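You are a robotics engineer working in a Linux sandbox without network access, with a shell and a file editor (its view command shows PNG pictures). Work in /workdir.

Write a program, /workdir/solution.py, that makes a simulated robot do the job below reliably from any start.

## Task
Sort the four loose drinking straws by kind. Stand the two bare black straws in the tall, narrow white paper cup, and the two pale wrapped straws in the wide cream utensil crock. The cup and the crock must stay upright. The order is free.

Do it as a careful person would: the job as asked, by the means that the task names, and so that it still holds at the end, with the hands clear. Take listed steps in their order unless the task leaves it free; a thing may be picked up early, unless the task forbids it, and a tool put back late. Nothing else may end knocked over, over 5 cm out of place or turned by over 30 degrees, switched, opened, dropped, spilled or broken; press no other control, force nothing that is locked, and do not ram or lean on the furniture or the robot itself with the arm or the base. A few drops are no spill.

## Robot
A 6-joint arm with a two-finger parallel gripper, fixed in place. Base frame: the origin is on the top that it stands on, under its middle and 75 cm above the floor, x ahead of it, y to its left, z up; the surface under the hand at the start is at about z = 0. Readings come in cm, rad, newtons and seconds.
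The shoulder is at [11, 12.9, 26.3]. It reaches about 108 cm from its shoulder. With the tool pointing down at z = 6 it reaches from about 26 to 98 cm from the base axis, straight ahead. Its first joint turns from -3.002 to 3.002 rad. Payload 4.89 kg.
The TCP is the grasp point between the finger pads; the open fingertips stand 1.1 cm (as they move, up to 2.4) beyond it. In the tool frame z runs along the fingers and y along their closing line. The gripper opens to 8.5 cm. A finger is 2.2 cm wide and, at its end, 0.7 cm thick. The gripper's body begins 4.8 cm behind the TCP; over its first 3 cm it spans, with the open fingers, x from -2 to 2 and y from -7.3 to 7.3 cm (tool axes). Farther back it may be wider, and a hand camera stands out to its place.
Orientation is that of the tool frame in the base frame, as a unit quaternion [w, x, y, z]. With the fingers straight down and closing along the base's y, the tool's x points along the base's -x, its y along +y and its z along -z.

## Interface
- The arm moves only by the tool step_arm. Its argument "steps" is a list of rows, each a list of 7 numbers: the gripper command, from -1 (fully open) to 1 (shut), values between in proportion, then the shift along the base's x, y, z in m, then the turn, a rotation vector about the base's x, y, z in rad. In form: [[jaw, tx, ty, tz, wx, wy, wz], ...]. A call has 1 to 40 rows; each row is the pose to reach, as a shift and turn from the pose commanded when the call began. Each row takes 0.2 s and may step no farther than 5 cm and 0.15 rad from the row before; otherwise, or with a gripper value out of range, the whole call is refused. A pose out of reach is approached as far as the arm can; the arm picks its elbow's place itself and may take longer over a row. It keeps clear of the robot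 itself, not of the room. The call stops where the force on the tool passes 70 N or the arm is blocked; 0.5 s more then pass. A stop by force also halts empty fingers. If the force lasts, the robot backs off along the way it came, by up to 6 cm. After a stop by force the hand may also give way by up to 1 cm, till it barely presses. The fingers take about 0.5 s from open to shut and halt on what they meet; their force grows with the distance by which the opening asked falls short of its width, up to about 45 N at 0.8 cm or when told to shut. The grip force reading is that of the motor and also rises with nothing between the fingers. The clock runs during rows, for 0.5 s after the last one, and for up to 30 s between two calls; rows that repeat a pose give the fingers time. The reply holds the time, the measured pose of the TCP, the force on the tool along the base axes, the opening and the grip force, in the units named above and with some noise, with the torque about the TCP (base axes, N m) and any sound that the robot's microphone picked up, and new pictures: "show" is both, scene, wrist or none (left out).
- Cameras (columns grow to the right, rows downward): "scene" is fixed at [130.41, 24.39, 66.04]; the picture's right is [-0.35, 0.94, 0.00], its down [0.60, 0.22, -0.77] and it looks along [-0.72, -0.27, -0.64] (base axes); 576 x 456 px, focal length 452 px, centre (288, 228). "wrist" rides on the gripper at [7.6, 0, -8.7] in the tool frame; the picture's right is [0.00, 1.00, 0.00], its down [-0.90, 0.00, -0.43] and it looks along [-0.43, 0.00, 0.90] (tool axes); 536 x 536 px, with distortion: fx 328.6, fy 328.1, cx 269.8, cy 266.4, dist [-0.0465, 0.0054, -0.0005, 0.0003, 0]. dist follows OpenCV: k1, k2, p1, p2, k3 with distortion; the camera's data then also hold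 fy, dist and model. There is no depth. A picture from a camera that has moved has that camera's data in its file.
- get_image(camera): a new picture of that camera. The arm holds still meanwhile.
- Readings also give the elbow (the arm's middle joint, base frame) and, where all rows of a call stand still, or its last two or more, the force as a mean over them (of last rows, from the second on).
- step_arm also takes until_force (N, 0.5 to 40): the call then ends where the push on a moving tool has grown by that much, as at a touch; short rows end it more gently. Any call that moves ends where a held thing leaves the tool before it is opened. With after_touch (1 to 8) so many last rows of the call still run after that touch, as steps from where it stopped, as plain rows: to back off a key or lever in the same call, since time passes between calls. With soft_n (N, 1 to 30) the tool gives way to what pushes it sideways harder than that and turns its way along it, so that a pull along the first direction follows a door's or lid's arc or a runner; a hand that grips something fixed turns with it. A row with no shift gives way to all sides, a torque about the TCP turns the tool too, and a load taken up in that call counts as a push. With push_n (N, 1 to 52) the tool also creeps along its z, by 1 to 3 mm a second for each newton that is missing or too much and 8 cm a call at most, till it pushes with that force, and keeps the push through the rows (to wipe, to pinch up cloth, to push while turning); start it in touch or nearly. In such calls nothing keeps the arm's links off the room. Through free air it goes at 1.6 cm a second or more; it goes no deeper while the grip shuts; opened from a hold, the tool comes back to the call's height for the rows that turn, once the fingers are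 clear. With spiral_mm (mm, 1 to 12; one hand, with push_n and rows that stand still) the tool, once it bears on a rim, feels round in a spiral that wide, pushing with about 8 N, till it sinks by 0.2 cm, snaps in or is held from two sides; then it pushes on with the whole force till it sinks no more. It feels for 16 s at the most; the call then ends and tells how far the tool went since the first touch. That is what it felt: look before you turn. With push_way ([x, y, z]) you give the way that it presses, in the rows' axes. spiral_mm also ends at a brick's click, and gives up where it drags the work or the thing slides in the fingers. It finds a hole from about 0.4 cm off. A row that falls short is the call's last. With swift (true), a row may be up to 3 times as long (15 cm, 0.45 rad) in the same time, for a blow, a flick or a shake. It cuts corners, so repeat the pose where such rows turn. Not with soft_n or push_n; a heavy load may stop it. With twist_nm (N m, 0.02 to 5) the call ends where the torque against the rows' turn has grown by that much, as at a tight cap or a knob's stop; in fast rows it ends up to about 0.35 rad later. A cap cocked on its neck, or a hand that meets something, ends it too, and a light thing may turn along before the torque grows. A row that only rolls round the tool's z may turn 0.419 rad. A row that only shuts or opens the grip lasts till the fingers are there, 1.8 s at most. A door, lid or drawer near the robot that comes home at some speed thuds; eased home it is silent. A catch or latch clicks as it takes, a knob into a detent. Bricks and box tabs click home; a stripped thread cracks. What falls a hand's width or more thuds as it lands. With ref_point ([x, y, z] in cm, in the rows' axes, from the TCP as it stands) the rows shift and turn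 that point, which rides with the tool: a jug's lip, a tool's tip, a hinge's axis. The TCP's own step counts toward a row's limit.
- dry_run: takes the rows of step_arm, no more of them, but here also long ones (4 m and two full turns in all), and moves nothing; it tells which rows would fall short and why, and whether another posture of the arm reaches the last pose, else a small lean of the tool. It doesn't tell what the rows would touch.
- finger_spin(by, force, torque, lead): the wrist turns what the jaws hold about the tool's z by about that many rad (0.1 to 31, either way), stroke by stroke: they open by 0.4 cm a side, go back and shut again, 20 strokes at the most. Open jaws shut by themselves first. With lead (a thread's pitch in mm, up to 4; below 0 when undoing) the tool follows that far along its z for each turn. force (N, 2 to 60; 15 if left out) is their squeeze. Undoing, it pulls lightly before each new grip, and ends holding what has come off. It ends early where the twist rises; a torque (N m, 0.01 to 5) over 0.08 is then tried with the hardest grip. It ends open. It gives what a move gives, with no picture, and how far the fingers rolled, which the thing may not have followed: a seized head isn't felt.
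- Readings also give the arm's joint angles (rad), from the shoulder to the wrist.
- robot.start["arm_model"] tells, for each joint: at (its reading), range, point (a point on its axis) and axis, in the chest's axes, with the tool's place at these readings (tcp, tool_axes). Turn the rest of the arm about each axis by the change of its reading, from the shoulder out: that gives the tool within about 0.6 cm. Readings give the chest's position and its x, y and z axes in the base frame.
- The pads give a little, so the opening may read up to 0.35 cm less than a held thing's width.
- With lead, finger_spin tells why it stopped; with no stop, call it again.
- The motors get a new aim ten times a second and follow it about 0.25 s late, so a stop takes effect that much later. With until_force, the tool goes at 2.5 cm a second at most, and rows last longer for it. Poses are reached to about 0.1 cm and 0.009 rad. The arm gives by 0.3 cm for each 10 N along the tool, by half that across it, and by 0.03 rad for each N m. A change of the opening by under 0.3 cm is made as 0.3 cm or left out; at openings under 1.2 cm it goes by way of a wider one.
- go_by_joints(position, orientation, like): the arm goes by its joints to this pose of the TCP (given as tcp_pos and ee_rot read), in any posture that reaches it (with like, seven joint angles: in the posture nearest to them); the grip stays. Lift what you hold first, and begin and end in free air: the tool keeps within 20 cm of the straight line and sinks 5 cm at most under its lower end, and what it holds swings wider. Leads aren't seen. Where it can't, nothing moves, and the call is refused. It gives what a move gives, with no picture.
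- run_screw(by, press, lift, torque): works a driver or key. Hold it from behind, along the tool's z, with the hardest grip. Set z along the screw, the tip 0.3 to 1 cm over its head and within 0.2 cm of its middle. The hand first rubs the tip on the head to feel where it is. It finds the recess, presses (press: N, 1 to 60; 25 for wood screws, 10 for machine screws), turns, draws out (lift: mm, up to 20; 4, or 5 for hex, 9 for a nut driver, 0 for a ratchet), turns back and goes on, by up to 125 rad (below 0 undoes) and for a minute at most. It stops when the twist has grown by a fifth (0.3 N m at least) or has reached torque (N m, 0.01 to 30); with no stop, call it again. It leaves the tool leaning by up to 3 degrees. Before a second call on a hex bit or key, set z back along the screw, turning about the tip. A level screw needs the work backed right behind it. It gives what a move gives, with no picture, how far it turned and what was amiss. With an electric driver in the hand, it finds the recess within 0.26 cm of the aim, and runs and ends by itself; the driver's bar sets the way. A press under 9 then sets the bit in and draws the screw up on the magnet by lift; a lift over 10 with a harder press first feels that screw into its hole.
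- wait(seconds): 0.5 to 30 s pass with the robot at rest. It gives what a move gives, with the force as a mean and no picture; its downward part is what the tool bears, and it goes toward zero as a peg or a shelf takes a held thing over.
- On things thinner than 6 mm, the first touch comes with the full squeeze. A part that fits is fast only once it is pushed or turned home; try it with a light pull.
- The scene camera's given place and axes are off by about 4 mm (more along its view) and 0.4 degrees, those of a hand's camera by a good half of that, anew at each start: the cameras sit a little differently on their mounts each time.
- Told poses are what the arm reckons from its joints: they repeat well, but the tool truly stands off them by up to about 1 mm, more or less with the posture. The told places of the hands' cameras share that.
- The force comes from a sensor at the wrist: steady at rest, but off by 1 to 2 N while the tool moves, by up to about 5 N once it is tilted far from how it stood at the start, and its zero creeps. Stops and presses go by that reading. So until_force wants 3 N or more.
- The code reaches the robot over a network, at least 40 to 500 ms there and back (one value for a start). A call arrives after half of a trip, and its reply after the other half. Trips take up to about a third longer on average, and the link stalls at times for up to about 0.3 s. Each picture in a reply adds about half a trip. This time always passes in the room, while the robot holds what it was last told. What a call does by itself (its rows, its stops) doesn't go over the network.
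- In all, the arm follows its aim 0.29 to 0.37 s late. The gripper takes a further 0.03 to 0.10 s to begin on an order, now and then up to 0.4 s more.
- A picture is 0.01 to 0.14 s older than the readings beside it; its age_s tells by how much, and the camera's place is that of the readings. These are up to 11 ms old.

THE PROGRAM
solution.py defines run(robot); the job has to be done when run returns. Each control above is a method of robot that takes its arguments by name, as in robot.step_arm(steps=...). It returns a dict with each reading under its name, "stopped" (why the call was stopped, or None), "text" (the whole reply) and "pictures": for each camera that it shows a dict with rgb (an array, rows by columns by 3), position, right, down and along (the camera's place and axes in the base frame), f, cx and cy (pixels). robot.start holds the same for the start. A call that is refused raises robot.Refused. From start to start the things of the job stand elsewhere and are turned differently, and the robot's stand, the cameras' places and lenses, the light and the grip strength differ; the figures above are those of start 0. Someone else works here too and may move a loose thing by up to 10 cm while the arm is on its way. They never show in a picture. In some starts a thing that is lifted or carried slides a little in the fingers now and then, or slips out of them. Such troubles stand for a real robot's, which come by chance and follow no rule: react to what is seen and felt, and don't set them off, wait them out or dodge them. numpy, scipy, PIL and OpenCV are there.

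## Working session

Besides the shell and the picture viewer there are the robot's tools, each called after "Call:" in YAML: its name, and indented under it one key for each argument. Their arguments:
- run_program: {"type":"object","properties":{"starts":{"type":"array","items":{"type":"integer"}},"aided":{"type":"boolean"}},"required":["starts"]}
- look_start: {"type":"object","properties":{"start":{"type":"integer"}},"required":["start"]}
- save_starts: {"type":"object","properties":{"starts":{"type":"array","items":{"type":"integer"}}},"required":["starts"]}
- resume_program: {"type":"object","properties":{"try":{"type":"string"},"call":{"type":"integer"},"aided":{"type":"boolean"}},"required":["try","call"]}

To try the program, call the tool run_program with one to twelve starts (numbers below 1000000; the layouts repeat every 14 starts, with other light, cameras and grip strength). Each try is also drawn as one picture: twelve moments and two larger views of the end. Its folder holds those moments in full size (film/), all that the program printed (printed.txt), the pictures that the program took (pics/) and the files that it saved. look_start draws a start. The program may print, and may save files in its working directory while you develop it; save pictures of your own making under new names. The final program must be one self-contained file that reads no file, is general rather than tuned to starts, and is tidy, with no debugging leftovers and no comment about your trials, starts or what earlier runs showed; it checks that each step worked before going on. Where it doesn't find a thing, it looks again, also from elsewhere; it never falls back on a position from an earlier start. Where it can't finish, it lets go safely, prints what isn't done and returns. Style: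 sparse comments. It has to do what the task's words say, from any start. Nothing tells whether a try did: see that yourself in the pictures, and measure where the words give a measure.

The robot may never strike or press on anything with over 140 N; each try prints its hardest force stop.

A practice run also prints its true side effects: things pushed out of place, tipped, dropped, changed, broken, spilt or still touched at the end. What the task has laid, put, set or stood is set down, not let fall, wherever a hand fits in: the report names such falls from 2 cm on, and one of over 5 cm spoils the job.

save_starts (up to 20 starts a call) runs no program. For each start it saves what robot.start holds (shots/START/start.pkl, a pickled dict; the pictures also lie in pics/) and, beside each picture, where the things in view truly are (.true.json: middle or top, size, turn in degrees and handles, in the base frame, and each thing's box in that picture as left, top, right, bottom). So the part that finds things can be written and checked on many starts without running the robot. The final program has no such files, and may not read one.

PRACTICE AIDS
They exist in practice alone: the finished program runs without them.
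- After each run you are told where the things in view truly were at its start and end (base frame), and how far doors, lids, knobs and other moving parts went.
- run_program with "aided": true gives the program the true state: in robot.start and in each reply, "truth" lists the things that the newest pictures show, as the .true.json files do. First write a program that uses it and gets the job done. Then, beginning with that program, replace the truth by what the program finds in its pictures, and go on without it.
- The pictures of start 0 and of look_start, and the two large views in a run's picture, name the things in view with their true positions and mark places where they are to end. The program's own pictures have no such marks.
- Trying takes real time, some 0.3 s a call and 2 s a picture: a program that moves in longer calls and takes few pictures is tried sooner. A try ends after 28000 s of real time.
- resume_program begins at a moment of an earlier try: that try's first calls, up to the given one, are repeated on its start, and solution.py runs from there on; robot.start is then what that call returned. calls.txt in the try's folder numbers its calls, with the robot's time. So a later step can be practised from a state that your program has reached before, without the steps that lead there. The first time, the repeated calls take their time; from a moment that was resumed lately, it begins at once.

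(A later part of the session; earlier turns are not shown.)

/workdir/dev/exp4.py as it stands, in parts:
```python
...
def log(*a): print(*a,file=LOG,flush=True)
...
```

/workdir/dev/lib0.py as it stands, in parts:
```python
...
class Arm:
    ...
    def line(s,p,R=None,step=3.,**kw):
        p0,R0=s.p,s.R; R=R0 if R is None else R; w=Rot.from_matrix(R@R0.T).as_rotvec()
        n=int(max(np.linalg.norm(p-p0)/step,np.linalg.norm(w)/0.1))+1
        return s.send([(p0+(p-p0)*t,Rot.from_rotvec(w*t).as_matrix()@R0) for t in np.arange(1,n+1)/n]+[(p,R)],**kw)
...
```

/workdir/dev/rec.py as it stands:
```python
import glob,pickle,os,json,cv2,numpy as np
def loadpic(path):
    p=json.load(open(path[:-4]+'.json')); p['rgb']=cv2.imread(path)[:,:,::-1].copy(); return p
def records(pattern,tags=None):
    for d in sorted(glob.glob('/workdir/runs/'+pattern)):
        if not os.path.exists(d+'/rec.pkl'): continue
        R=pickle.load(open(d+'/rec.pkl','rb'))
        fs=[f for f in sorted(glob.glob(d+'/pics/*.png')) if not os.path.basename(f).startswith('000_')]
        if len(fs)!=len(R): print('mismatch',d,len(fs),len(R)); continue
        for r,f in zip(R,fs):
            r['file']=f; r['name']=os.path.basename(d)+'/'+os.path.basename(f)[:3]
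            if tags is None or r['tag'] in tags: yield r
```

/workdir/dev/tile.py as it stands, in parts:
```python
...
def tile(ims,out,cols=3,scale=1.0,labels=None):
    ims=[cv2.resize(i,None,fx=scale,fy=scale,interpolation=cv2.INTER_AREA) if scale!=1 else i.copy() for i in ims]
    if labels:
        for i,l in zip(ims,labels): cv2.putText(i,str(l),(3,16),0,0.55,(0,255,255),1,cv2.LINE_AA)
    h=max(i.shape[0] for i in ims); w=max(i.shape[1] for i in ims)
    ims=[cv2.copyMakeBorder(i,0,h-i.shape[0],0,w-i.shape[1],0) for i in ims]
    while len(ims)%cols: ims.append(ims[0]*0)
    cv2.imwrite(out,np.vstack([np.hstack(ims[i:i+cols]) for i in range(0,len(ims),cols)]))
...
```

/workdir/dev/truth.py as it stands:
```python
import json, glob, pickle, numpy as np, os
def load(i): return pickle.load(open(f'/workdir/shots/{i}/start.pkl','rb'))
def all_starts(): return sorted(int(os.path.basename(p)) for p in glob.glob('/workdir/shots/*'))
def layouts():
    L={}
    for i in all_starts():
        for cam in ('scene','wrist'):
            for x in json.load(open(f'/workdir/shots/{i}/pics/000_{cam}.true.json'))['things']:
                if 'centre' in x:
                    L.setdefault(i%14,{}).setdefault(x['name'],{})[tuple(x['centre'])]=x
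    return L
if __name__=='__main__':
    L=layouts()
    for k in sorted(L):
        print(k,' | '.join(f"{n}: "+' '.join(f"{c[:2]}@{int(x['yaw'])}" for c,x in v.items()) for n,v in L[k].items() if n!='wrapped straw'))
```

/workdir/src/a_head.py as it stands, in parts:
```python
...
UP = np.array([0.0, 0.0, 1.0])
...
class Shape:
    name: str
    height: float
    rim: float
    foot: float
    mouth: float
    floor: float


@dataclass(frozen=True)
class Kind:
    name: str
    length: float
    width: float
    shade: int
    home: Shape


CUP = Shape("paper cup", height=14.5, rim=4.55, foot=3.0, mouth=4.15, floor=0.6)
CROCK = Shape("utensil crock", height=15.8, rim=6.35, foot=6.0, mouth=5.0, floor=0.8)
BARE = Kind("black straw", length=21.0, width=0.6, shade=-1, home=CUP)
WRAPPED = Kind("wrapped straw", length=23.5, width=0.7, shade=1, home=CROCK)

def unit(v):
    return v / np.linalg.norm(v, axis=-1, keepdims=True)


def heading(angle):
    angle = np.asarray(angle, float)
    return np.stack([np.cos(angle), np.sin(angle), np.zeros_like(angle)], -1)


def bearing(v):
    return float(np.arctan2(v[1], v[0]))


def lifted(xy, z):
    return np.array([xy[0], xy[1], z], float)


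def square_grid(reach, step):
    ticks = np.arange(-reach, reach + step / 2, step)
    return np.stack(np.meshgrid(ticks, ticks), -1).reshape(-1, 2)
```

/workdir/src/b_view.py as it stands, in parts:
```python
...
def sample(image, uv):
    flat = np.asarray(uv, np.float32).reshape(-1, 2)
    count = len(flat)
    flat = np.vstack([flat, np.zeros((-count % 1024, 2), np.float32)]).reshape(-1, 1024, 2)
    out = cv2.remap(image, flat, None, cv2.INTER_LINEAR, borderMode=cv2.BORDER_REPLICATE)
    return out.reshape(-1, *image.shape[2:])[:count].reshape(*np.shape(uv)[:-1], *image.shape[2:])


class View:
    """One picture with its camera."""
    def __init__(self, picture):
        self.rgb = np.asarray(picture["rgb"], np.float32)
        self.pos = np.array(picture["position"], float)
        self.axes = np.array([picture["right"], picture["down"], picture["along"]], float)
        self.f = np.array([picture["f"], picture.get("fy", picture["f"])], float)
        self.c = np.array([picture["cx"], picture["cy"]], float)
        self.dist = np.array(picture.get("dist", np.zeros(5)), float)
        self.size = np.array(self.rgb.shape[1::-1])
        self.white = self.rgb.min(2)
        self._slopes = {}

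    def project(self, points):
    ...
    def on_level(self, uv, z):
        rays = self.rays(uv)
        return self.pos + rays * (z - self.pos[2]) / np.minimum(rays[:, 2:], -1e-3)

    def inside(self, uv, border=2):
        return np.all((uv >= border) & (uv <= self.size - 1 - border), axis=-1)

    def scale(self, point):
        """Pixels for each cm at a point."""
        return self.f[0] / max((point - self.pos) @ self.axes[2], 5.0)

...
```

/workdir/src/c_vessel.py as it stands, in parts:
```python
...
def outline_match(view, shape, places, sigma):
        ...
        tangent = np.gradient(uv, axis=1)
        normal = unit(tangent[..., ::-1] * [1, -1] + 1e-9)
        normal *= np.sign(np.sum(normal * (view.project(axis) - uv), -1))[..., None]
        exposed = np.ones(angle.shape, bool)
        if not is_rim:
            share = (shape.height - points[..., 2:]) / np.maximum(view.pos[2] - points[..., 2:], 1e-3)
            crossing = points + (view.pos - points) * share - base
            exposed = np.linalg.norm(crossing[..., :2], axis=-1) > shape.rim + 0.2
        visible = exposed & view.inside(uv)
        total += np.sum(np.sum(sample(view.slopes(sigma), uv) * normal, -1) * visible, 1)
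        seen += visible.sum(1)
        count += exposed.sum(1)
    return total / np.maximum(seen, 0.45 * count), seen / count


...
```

```bash
cd /workdir; grep -h dropped runs/008_*/log.txt; python3 - <<'E'
import sys; sys.path.insert(0,'/workdir/dev')
from rec import *; from tile import tile
rs=[r for r in records('008_*',['fallen']) if r['cam']=='wrist']
sel=[rs[i] for i in (1,4,6,9,11,14,16,19,21,24,26,29) if i<len(rs)]
tile([cv2.imread(r['file'])[:400] for r in sel],'dev/t.png',4,0.8,[r['name'][4:] for r in sel])
E
```

```text
dropped black straw at [ 43.2 -60.8  25.5] -> [('d', [51.3, -67.6, 0.3], 142.0, [0.0, 0.7])]
dropped black straw at [ 45.  -51.   21.1] -> [('d', [46.6, -56.4, 1.2], 147.0, [-0.1, 2.6])]
dropped wrapped straw at [46.  -2.1 30.1] -> [('w', [60.5, 0.0, 0.3], -172.0, [0.0, 0.7])]
dropped wrapped straw at [ 49.8 -10.5  28.9] -> [('w', [53.3, -10.4, 0.3], -179.0, [0.0, 0.7])]
dropped black straw at [ 32.8 -37.4  19.9] -> [('d', [33.6, -38.8, 0.3], 113.0, [0.0, 0.6])]
dropped black straw at [ 39.3 -30.9  15.4] -> [('d', [36.9, -33.6, 0.3], 118.0, [0.0, 0.6])]
dropped wrapped straw at [66.5 -9.5 29.5] -> [('w', [65.5, -12.4, 1.5], 159.0, [1.1, 2.0])]
dropped wrapped straw at [69.7 -5.5 29.2] -> [('w', [70.7, -3.7, 0.3], 145.0, [-0.1, 0.8])]
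dropped black straw at [ 56.8 -17.1  27.9] -> [('d', [56.7, -17.0, 0.9], 168.0, [0.6, 1.2])]
dropped black straw at [ 45.7 -20.4  26.7] -> [('d', [56.7, -17.0, 0.9], 168.0, [0.6, 1.2])]
dropped wrapped straw at [48.9 20.2 29.7] -> [('w', [56.0, 23.3, 0.3], -159.0, [0.0, 0.7])]
dropped wrapped straw at [50.7 23.5 29.5] -> [('w', [54.9, 24.9, 0.3], -164.0, [0.0, 0.7])]
dropped black straw at [59.8 -2.8 28.7] -> [('d', [72.2, -7.7, 0.3], 157.0, [-0.1, 0.7])]
dropped black straw at [62.3  5.5 28.6] -> [('d', [61.1, 12.9, 1.8], 101.0, [1.1, 2.5])]
dropped wrapped straw at [67.8 27.7 28.3] -> [('w', [68.0, 28.1, 0.9], 167.0, [0.5, 1.4])]
dropped wrapped straw at [61.9 51.1 30. ] -> [('w', [58.1, 54.0, 0.3], 143.0, [-0.1, 0.8])]
dropped black straw at [ 72.8 -20.9  25.3] -> [('d', [69.1, -25.5, 0.3], -131.0, [-0.1, 0.7])]
dropped black straw at [ 72.7 -14.2  25.1] -> [('d', [70.0, -18.8, 0.3], -135.0, [-0.1, 0.7])]
dropped wrapped straw at [70.  28.4 30.7] -> [('w', [71.8, 34.9, 10.7], -85.0, [0.8, 20.6])]
dropped wrapped straw at [70.5 29.9 30.4] -> [('w', [71.9, 34.9, 10.7], -84.0, [0.8, 20.6])]
dropped black straw at [ 45.2 -28.5  25.4] -> [('d', [53.7, -34.6, 0.3], 151.0, [0.0, 0.6])]
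dropped black straw at [ 43.7 -28.   27.1] -> [('d', [53.7, -34.6, 0.3], 151.0, [-0.1, 0.7])]
dropped wrapped straw at [48.2 -1.2 28.7] -> [('w', [48.7, -1.2, 0.9], -173.0, [0.6, 1.3])]
dropped wrapped straw at [44.5 26.8 29.9] -> [('w', [48.7, -1.2, 0.9], -173.0, [0.6, 1.3])]
```

View /workdir/dev/t.png

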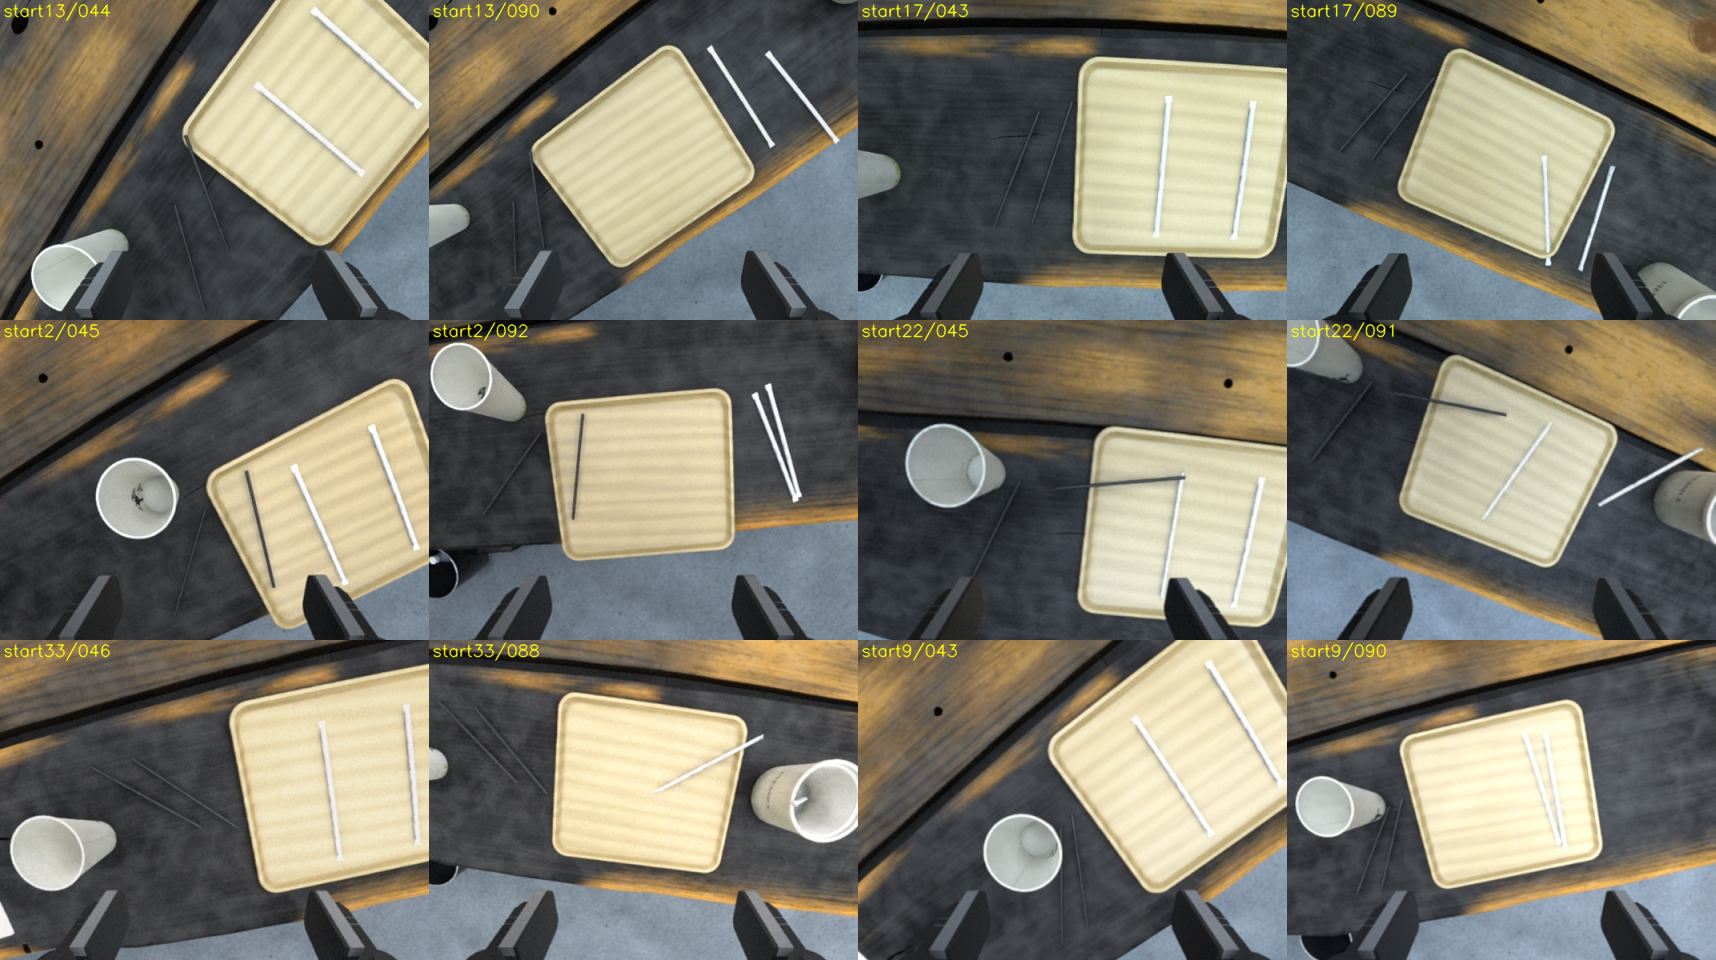

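```bash
cd /workdir; cat > dev/ld.py <<'E'
import sys,time,glob; sys.path.insert(0,'/workdir/dev')
from truth import *; from rec import *; from tile import tile
for _f in sorted(glob.glob('/workdir/src/*.py')): exec(compile(open(_f).read(),_f,'exec'))
def true_straws(r): return [t for t in r['truth'] if 'straw' in t['name'] and 'centre' in t]
np.set_printoptions(linewidth=200,suppress=True)
E
cat > dev/t4.py <<'E'
exec(open('/workdir/dev/ld.py').read())
ims=[]
for r in records('008_*',['fallen','fallen_pre']):
    v=View(loadpic(r['file']))
    for t in true_straws(r):
        if t['name'][0]=='d' and t['centre'][2]<0.4:
            d=heading(np.radians(t['yaw'])); n=np.cross(UP,d)
            s=np.arange(-13,13,0.06); w=np.arange(-1.8,1.8,0.06)
            P=np.array(t['centre'])+s[None,:,None]*d+w[:,None,None]*n
            uv=v.project(P)
            if not v.inside(uv).all(): continue
            im=sample(v.rgb,uv)
            prof=np.median(im.mean(2)[:,70:-70],1)
            im=np.clip(im*2.5,0,255).astype(np.uint8)[:,:,::-1]
            ims.append((r['cam'][0]+r['tag'][6:]+' %.0f'%v.scale(np.array(t['centre'])),im,prof))
print(len(ims))
sel=ims[::4][:36]
for n,i,p in sel[:14]: print(n,p[10:51:2].round().astype(int))
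tile([i for n,i,p in sel],'dev/t.png',3,1,[n for n,i,p in sel])
E
python3 dev/t4.py
```

```text
73
w 7 [57 56 55 53 51 49 45 46 60 68 56 45 45 47 49 49 51 52 53 55 56]
s 3 [50 50 50 50 50 49 47 43 40 38 37 39 45 51 56 58 56 52 49 46 46]
w 7 [56 56 55 54 53 52 51 50 48 43 44 59 67 50 38 42 46 46 47 49 49]
w 7 [51 51 52 51 51 50 50 49 48 45 45 63 80 66 47 47 52 54 55 56 57]
w_pre 14 [53 53 53 53 54 53 51 48 47 42 43 74 77 45 39 47 49 51 53 55 56]
s 4 [51 50 50 50 50 49 48 47 46 46 51 60 64 61 56 55 56 57 58 59 59]
s 4 [47 48 48 48 48 48 47 45 44 44 48 56 60 57 52 51 52 53 54 54 54]
s 5 [44 43 42 41 41 41 41 41 35 28 30 46 65 67 54 45 43 45 46 46 47]
s 4 [42 42 42 42 41 41 41 40 39 38 38 38 37 37 36 35 35 34 34 34 33]
w_pre 10 [35 33 31 29 27 23 20 22 30 42 52 55 50 44 41 41 42 43 45 46 47]
s 4 [40 40 40 40 40 40 39 38 36 36 35 35 35 34 34 34 34 33 33 32 32]
w 8 [56 54 52 50 48 48 57 74 79 66 52 48 47 49 50 51 53 55 56 56 58]
w_pre 14 [63 63 62 60 58 55 54 51 71 91 69 46 45 47 49 53 55 57 58 59 59]
s 4 [46 46 46 46 45 46 46 45 41 36 33 38 46 55 60 59 54 49 46 45 46]
```

View /workdir/dev/t.png

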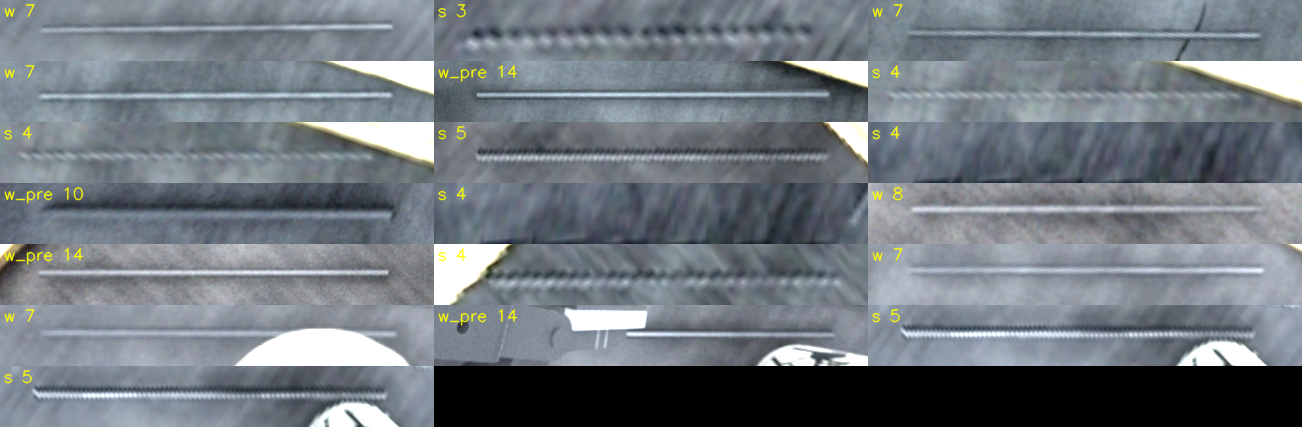

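```bash
cd /workdir; python3 - <<'E'
import re
s=open('src/a_head.py').read()
s=s.replace('''    floor: float

''','''    floor: float
    floor_radius: float

''')
s=s.replace('mouth=4.15, floor=0.6)','mouth=4.15, floor=0.6, floor_radius=2.8)').replace('mouth=5.0, floor=0.8)','mouth=5.1, floor=1.0, floor_radius=5.2)')
s=s.replace('''    shade: int
''','''    pale: bool
''').replace('shade=-1','pale=False').replace('shade=1','pale=True')
s=s.replace('''

def unit(v):''','''

@dataclass(eq=False)
class Straw:
    kind: Kind
    ends: np.ndarray
    quality: float = 1.0

    @property
    def middle(self):
        return self.ends.mean(0)

    @property
    def axis(self):
        return unit(self.ends[1] - self.ends[0])

    def distance(self, points):
        offset = points - self.ends[0]
        along = np.clip(offset @ self.axis, 0, np.linalg.norm(self.ends[1] - self.ends[0]))
        return np.linalg.norm(offset - along[..., None] * self.axis, axis=-1)

    def points(self, count):
        return np.linspace(*self.ends, count)


def unit(v):''')
open('src/a_head.py','w').write(s)
s=open('src/b_view.py').read()
s=s.replace('''        self._slopes = {}
''','''        self.clear = np.zeros(self.white.shape, np.float32)
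        self.clear[2:-2, 2:-2] = 1
        self._slopes = {}
''')
s=s.replace('''    def inside(self, uv, border=2):
        return np.all((uv >= border) & (uv <= self.size - 1 - border), axis=-1)
''','''    def shows(self, uv):
        return sample(self.clear, uv) > 0.5

    def mask_hand(self, tcp, frame, opening):
        """Mark the part of a wrist picture that the gripper covers."""
        rows, columns = np.mgrid[:self.size[1]:4, :self.size[0]:4] + 1.5
        rays = self.rays(np.dstack([columns, rows])) @ frame
        eye = (self.pos - tcp) @ frame
        covered = np.zeros(len(rays), bool)
        for face in (1.2, 0.0, -1.2):
            hit = eye + rays * (face - eye[0]) / np.minimum(rays[:, :1], -1e-3)
            behind = 2.6 - 1.2 * (opening / 8.5) ** 2 - hit[:, 2]
            beside = np.abs(hit[:, 1]) - opening / 2
            covered |= (behind > 0) & (beside > -0.15) & (beside < 1 + behind) | (hit[:, 2] < -4.8)
        self.clear *= cv2.resize(np.float32(~covered).reshape(rows.shape), tuple(self.size.tolist()))
''')
s=s.replace("self.size = np.array(self.rgb.shape[1::-1])","self.size = np.array(self.rgb.shape[1::-1])")
open('src/b_view.py','w').write(s)
s=open('src/c_vessel.py').read().replace('view.inside(','view.shows(')
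open('src/c_vessel.py','w').write(s)
E
cat > src/d_straw.py <<'E'

# ---------------------------------------------------------------- finding the straws

def ramp(value, low, high):
    return np.clip((value - low) / (high - low), 0, 1)


def bands(image, step, core, flank, gap):
    """Means of a band along the rows' direction and of its two flanks; step is the rows' spacing in cm."""
    def mean(width):
        return cv2.GaussianBlur(image, (1, 0), 0, sigmaY=width / step / 3)

    shift = int(round(gap / step))
    sides = cv2.copyMakeBorder(mean(flank), shift, shift, 0, 0, cv2.BORDER_REPLICATE)
    return mean(core), sides[:-2 * shift], sides[2 * shift:]


def straw_evidence(rgb, kind, step):
    """Where a straw runs along the rows: 0 to 1, with a small extra that peaks on its centre line."""
    red, green, blue = cv2.split(rgb)
    tint = bands(blue / (red + 1), step, 0.3, 0.3, 0.6)[0]
    if kind.pale:
        core, left, right = bands(np.log(np.minimum(red, blue) + 10), step, 0.5, 0.3, 0.7)
        contrast = core - np.maximum(left, right)
        return (ramp(contrast, 0.03, 0.12) + 0.3 * ramp(contrast, 0, 1.5)) * ramp(tint, 0.8, 0.9) * (core > 4.85)
    light = np.log((red + green + blue) / 3 + 10)
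    core, left, right = bands(light, step, 0.45, 0.3, 0.6)
    shadow = np.minimum(left, right) - core
    # On a dark top a black straw shows only by the glint along its back.
    core, left, right = bands(light, step, 0.15, 0.15, 0.3)
    glint = np.minimum(core - (left + right) / 2, 2 * (core - np.maximum(left, right)))
    glint *= (core < 4.95) * ramp(tint, 0.75, 0.9)
    return np.maximum(ramp(shadow, 0.15, 0.4) + 0.3 * ramp(shadow, 0, 1.5),
                      ramp(glint, 0.06, 0.18) + 0.3 * ramp(glint, 0, 0.6))


def ribbon(view, straw, along, across):
    """Points on a band around a straw that faces the camera, and their pixels."""
    normal = unit(np.cross(straw.axis, straw.middle - view.pos))
    points = straw.ends[0] + along[None, :, None] * straw.axis + across[:, None, None] * normal
    return points, view.project(points)


def best_line(evidence, weights, play):
    """Row at each column of the straight line that gathers most evidence; its ends stay play rows from the middle."""
    middle, columns = len(evidence) // 2, np.arange(evidence.shape[1])
    used = np.flatnonzero(weights)
    share = (columns - used[0]) / (used[-1] - used[0])
    offsets = square_grid(play, 1.0)
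    rows = middle + offsets[:, :1] * (1 - share) + offsets[:, 1:] * share
    rows = np.clip(np.round(rows), 0, len(evidence) - 1).astype(int)
    return rows[np.argmax(evidence[rows[:, used], used].sum(1))]


def best_run(gain):
    total = np.r_[0, np.cumsum(gain)]
    last = int(np.argmax(total - np.minimum.accumulate(total)))
    return int(np.argmin(total[:last + 1])), last


@dataclass
class Sighting:
    """The stretch of a straw that one picture shows, and which of its ends are the straw's own."""
    straw: Straw
    eye: np.ndarray
    true_ends: list


def trace(view, guess, play=0.8):
    """Follow a straw in a picture from a guess of its place."""
    step, length = 0.05, np.linalg.norm(guess.ends[1] - guess.ends[0])
    along = np.arange(-7, length + 7, 0.1)
    points, uv = ribbon(view, guess, along, np.arange(-play - 1.5, play + 1.5, step))
    shown = view.shows(uv)
    evidence = straw_evidence(cv2.blur(sample(view.rgb, uv), (3, 1)), guess.kind, step) * shown
    rows = best_line(evidence, (along > 0) & (along < length), int(play / step))
    columns = np.arange(len(along))
    profile = np.minimum(cv2.dilate(evidence, np.ones((3, 1), np.uint8))[rows, columns], 1)
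    shown = shown[rows, columns]
    first, last = best_run(np.where(shown, profile - 0.35, -0.02))
    if last - first < 50:
        return None
    true_ends = [bool(first > 8 and shown[first - 8:first].all()),
                 bool(last < len(along) - 8 and shown[last:last + 8].all())]
    ends = points[rows[[first, last - 1]], [first, last - 1]]
    quality = profile[first:last].sum() / shown[first:last].sum()
    return Sighting(Straw(guess.kind, ends, float(quality)), view.pos, true_ends)


def line_candidates(view, kinds, centre, reach, step, level):
    """Straw-long lines on a level, by a matched filter turned through all directions."""
    ticks = np.arange(-reach, reach, step)
    uv = view.project(np.dstack([*np.meshgrid(ticks + centre[0], ticks + centre[1]),
                                 np.full((len(ticks),) * 2, level)]))
    top_view = np.dstack([sample(view.rgb, uv), sample(view.clear, uv)])
    stride = 0.7
    size = (int(2 * reach / stride), len(ticks))
    found = []
    for angle in np.radians(np.arange(0, 180, 2.5)):
        basis = np.column_stack([heading(angle)[:2] * stride, heading(angle + np.pi / 2)[:2] * step])
        origin = reach - basis @ size / 2
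        turned = cv2.warpAffine(top_view, np.c_[basis, origin] / step, size,
                                flags=cv2.INTER_LINEAR | cv2.WARP_INVERSE_MAP)
        for kind in kinds:
            evidence = np.minimum(straw_evidence(turned[..., :3], kind, step), 1) * (turned[..., 3] > 0.9)
            evidence = cv2.dilate(evidence, np.ones((2 * int(0.16 / step) + 1, 1), np.uint8))
            count = int(kind.length / stride) | 1
            kernel = np.r_[[-1.5] * 4, 0, 0, np.ones(count), 0, 0, [-1.5] * 4] / count
            score = cv2.filter2D(evidence, -1, np.float32(kernel)[None], borderType=cv2.BORDER_CONSTANT)
            for _ in range(8):
                _, best, _, (column, row) = cv2.minMaxLoc(score)
                if best < 0.42:
                    break
                score[max(row - int(0.6 / step), 0):row + int(0.6 / step), max(column - count, 0):column + count] = 0
                middle = lifted(centre - reach + origin + basis @ (column, row), level)
                found.append(Straw(kind, middle + np.outer([-0.5, 0.5], heading(angle) * kind.length), best))
    return sorted(found, key=lambda straw: -straw.quality)


def same_straw(a, b, within):
    return a.kind is b.kind and np.median(b.distance(a.points(9))) < within


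def lying_straws(view, kinds, centre, reach, step=0.08):
    """Sightings of straws that lie on the table or the tray, best first."""
    tried, found = [], []
    for guess in line_candidates(view, kinds, np.asarray(centre[:2]), reach, step, level=0.9):
        if len(tried) == 24 or any(same_straw(guess, other, 0.6) for other in tried):
            continue
        tried.append(guess)
        seen = trace(view, guess)
        if seen is None or any(same_straw(seen.straw, other.straw, 0.4) for other in found):
            continue
        share = np.linalg.norm(np.diff(seen.straw.ends, axis=0)) / guess.kind.length
        shortest = 0.85 if all(seen.true_ends) else 0.55
        if any(seen.true_ends) and shortest < share < 1.15 and seen.straw.quality > 0.65:
            found.append(seen)
    return found


def locate(sightings):
    """The straw, at its full length, that best explains sightings from one or more places."""
    newest = sightings[-1]
    kind, axis = newest.straw.kind, newest.straw.axis

    def misfit(values):
        ends = values.reshape(2, 3)
        errors = [(np.linalg.norm(ends[1] - ends[0]) - kind.length) / 0.15,
                  (ends[:, 2].mean() - 0.9) / 1.0, (ends[1, 2] - ends[0, 2]) / 1.0]
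        for seen in sightings:
            order = slice(None, None, 1 if seen.straw.axis @ axis > 0 else -1)
            rays = unit(seen.straw.ends[order] - seen.eye)
            normal = unit(np.cross(*rays))
            for end, ray, is_true in zip(ends - seen.eye, rays, seen.true_ends[order]):
                noise = 0.012 * np.linalg.norm(end) * (0.6 if seen is newest else 1.0)
                errors += [end @ normal / noise, is_true * (end @ np.cross(normal, ray)) / noise]
        return errors

    fit = optimize.least_squares(misfit, newest.straw.ends.ravel(), loss="soft_l1")
    return Straw(kind, fit.x.reshape(2, 3), newest.straw.quality)

E
cat >> dev/ld.py <<'E'
def view_of(r):
    v=View(loadpic(r['file']))
    if r['cam']=='wrist': v.mask_hand(r['tcp'],r['frame'],r['opening'])
    return v
def kind_of(t): return BARE if t['name'][0]=='d' else WRAPPED
def draw(v,straws,S=1,col=(0,0,255)):
    im=np.ascontiguousarray((v.rgb*(0.6+0.4*v.clear[...,None])).astype(np.uint8)[:,:,::-1])
    for s in straws:
        for p in v.project(s.ends): cv2.circle(im,tuple(int(x) for x in p),5,(0,0,255) if s.kind is BARE else (255,0,0),1)
        for p in v.project(s.points(12)): cv2.circle(im,tuple(int(x) for x in p),1,(0,255,0),-1)
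    return im
E
cat > dev/t5.py <<'E'
exec(open('/workdir/dev/ld.py').read())
pat,tags=sys.argv[1],sys.argv[2].split(','); every=int(sys.argv[3])
ims=[];names=[];errs=[];T=[]
for r in [r for r in records(pat,tags) if r['cam']=='wrist'][::every]:
    v=view_of(r); c=v.on_level([[268,190]],0.9)[0]
    t0=time.time(); f=lying_straws(v,(BARE,WRAPPED),c,36); T.append(time.time()-t0)
    est=[locate([s]) for s in f]; bad=[]; used=set()
    for t in true_straws(r):
        if t['centre'][2]>4: continue
        d=[np.linalg.norm(e.middle[:2]-t['centre'][:2]) if e.kind is kind_of(t) else 99 for e in est]
        if d and min(d)<2.5:
            i=int(np.argmin(d)); used.add(i); e=est[i]
            errs.append((d[i],abs(e.middle[2]-t['centre'][2]),abs((np.degrees(bearing(e.axis))-t['yaw']+90)%180-90),e.quality))
        else:
            P=np.array(t['centre'])+np.linspace(-10,10,20)[:,None]*heading(np.radians(t['yaw']))
            vis=v.shows(v.project(P)).mean()
            if vis>0.7: bad.append(f"miss {t['name'][0]} {t['centre']} vis {vis:.1f}")
    for i,e in enumerate(est):
        if i not in used: bad.append(f'extra {e.kind.name[0]} {e.middle.round(0)} q{e.quality:.2f} {f[i].true_ends}')
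    if bad: print(r['name'],bad); ims.append(draw(v,est)); names.append(r['name'][4:])
errs=np.array(errs); print(len(errs),'xy,z,yaw,q: med',np.median(errs,0).round(2),'max',errs.max(0).round(2),'minq',errs[:,3].min().round(2),'time',np.mean(T).round(2))
if ims: tile(ims[:12],'dev/t.png',4,0.75,names[:12])
E
python3 dev/t5.py '00[67]_*' survey,pregrasp 5; python3 dev/t5.py '008_*' fallen,fallen_pre 1
```

```text
006_start13/095 ['extra b [ 29. -36.   1.] q0.84 [True, False]']
006_start17/007 ['extra b [50. 10.  1.] q0.96 [True, False]']
006_start19/096 ['extra w [74. 25.  6.] q0.69 [True, True]']
006_start5/037 ['extra b [ 54. -11.   1.] q0.89 [True, False]']
006_start8/007 ['extra b [53. 53.  1.] q0.96 [True, False]', 'extra b [53. 31.  3.] q0.66 [True, True]']
006_start8/068 ['extra w [70. 37.  1.] q1.00 [True, False]']
007_start21/037 ['extra b [ 55. -25.   1.] q0.89 [False, True]']
007_start22/125 ['extra w [69. 42.  6.] q0.82 [True, True]', 'extra b [53. 53.  1.] q1.00 [True, False]']
007_start23/066 ['extra b [30. -7.  5.] q0.98 [True, True]']
007_start24/008 ['extra b [ 29. -54.   3.] q0.98 [True, True]']
007_start27/008 ['extra b [ 29. -40.   1.] q0.87 [True, False]']
007_start29/039 ['extra w [74. 28.  6.] q0.76 [True, True]', 'extra b [53.  2. -1.] q0.88 [True, True]']
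007_start30/123 ['extra w [75. -7.  2.] q0.68 [True, True]']
91 xy,z,yaw,q: med [0.22 0.09 0.13 1.  ] max [0.73 0.54 2.12 1.  ] minq 0.99 time 0.64
008_start13/023 ['extra b [ 69. -40.   1.] q0.72 [True, False]']
008_start13/044 ['extra w [ 54. -23.   1.] q1.00 [True, False]']
008_start13/065 ['extra b [28. 21.  1.] q0.95 [True, True]']
008_start13/068 ['extra b [30. 10.  1.] q0.98 [False, True]', 'extra b [30. 10.  1.] q0.99 [False, True]', 'extra b [ 54. -22.   1.] q0.65 [True, False]', 'extra b [ 51. -15.   1.] q0.99 [False, True]', 'extra b [ 50. -15.   1.] q0.95 [True, False]', 'extra b [ 54. -15.   1.] q0.92 [True, True]']
008_start13/088 ['extra b [ 51. -15.   1.] q0.91 [True, False]']
008_start13/090 ['extra w [61. -0.  1.] q1.00 [True, True]']
008_start17/026 ['extra b [ 37. -29.   1.] q0.98 [False, True]']
008_start17/046 ['extra b [ 38. -29.   1.] q0.93 [False, True]', 'extra b [ 50. -22.   1.] q0.78 [False, True]']
008_start17/086 ['extra b [63. -3.  1.] q0.77 [False, True]', 'extra b [59. 17. -1.] q0.72 [True, True]']
008_start17/089 ['extra b [38. -1. -0.] q0.96 [True, True]']
008_start2/027 ['extra w [61. -8.  1.] q1.00 [False, True]']
008_start2/048 ['extra b [ 60. -33.   1.] q0.90 [False, True]']
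008_start2/069 ['extra b [58. 14.  1.] q0.96 [True, False]', 'extra b [29. 17.  1.] q1.00 [True, False]']
008_start2/089 ['extra b [58. 14.  1.] q0.96 [True, False]']
008_start22/024 ['extra b [52. 20.  1.] q0.97 [True, False]']
008_start22/027 ['extra b [71.  7.  1.] q0.96 [True, False]']
008_start22/045 ['extra b [52. 23.  1.] q0.90 [True, False]', 'extra b [53. -7.  1.] q0.86 [True, True]']
008_start22/048 ['extra b [72. -8.  0.] q0.98 [True, True]', 'extra b [53. -1.  1.] q0.99 [False, True]']
008_start22/066 ['extra b [53. 53.  1.] q0.99 [True, False]', 'extra w [68. 42.  6.] q0.81 [True, True]']
008_start22/086 ['extra b [52. 40.  1.] q0.85 [False, True]']
008_start22/091 ['extra w [68. 43.  5.] q0.90 [True, True]', 'extra b [53. -1.  1.] q0.99 [False, True]', 'extra b [52. 53.  1.] q0.84 [True, False]']
008_start33/028 ['extra b [75.  4.  1.] q0.95 [True, False]', 'extra b [ 77. -10.   1.] q1.00 [True, False]', 'extra b [ 71. -10.   1.] q0.90 [True, False]']
008_start33/046 ['extra w [75. 19.  1.] q1.00 [True, False]']
008_start33/050 ['extra w [75.  5.  1.] q1.00 [True, True]', 'extra b [75.  5.  0.] q0.90 [True, True]', 'extra b [ 77. -10.   1.] q0.99 [False, True]', 'extra w [75.  5.  1.] q1.00 [True, True]', 'extra w [75.  5.  1.] q1.00 [True, True]', 'extra b [ 77. -10.   1.] q0.99 [True, False]', 'extra b [ 71. -10.   1.] q0.97 [True, False]']
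008_start33/068 ['extra b [52. 33. -1.] q0.89 [True, True]']
008_start33/085 ['extra b [52. 49. -0.] q0.97 [True, True]', 'extra b [51. 33. -3.] q0.96 [True, True]']
008_start9/026 ['extra b [ 51. -13.   1.] q0.71 [True, False]', 'extra b [ 35. -41.   1.] q0.76 [True, True]', 'extra b [ 47. -27.   1.] q0.95 [True, False]', 'extra w [ 50. -12.   1.] q1.00 [True, False]']
008_start9/043 ['miss d [53.9, -38.8, 0.3] vis 1.0', 'extra w [51.  2.  0.] q0.99 [True, True]']
008_start9/046 ['extra b [ 51. -13.   1.] q0.68 [True, False]', 'extra b [ 34. -41.   2.] q0.69 [True, True]', 'extra b [ 47. -27.   1.] q0.96 [True, False]']
008_start9/064 ['extra w [48.  8.  5.] q0.69 [True, True]']
008_start9/084 ['extra b [27. 51.  1.] q0.98 [True, False]']
008_start9/090 ['extra w [49.  9.  2.] q0.65 [True, True]']
131 xy,z,yaw,q: med [0.28 0.21 0.19 1.  ] max [2.25 3.47 2.42 1.  ] minq 0.85 time 0.62
```

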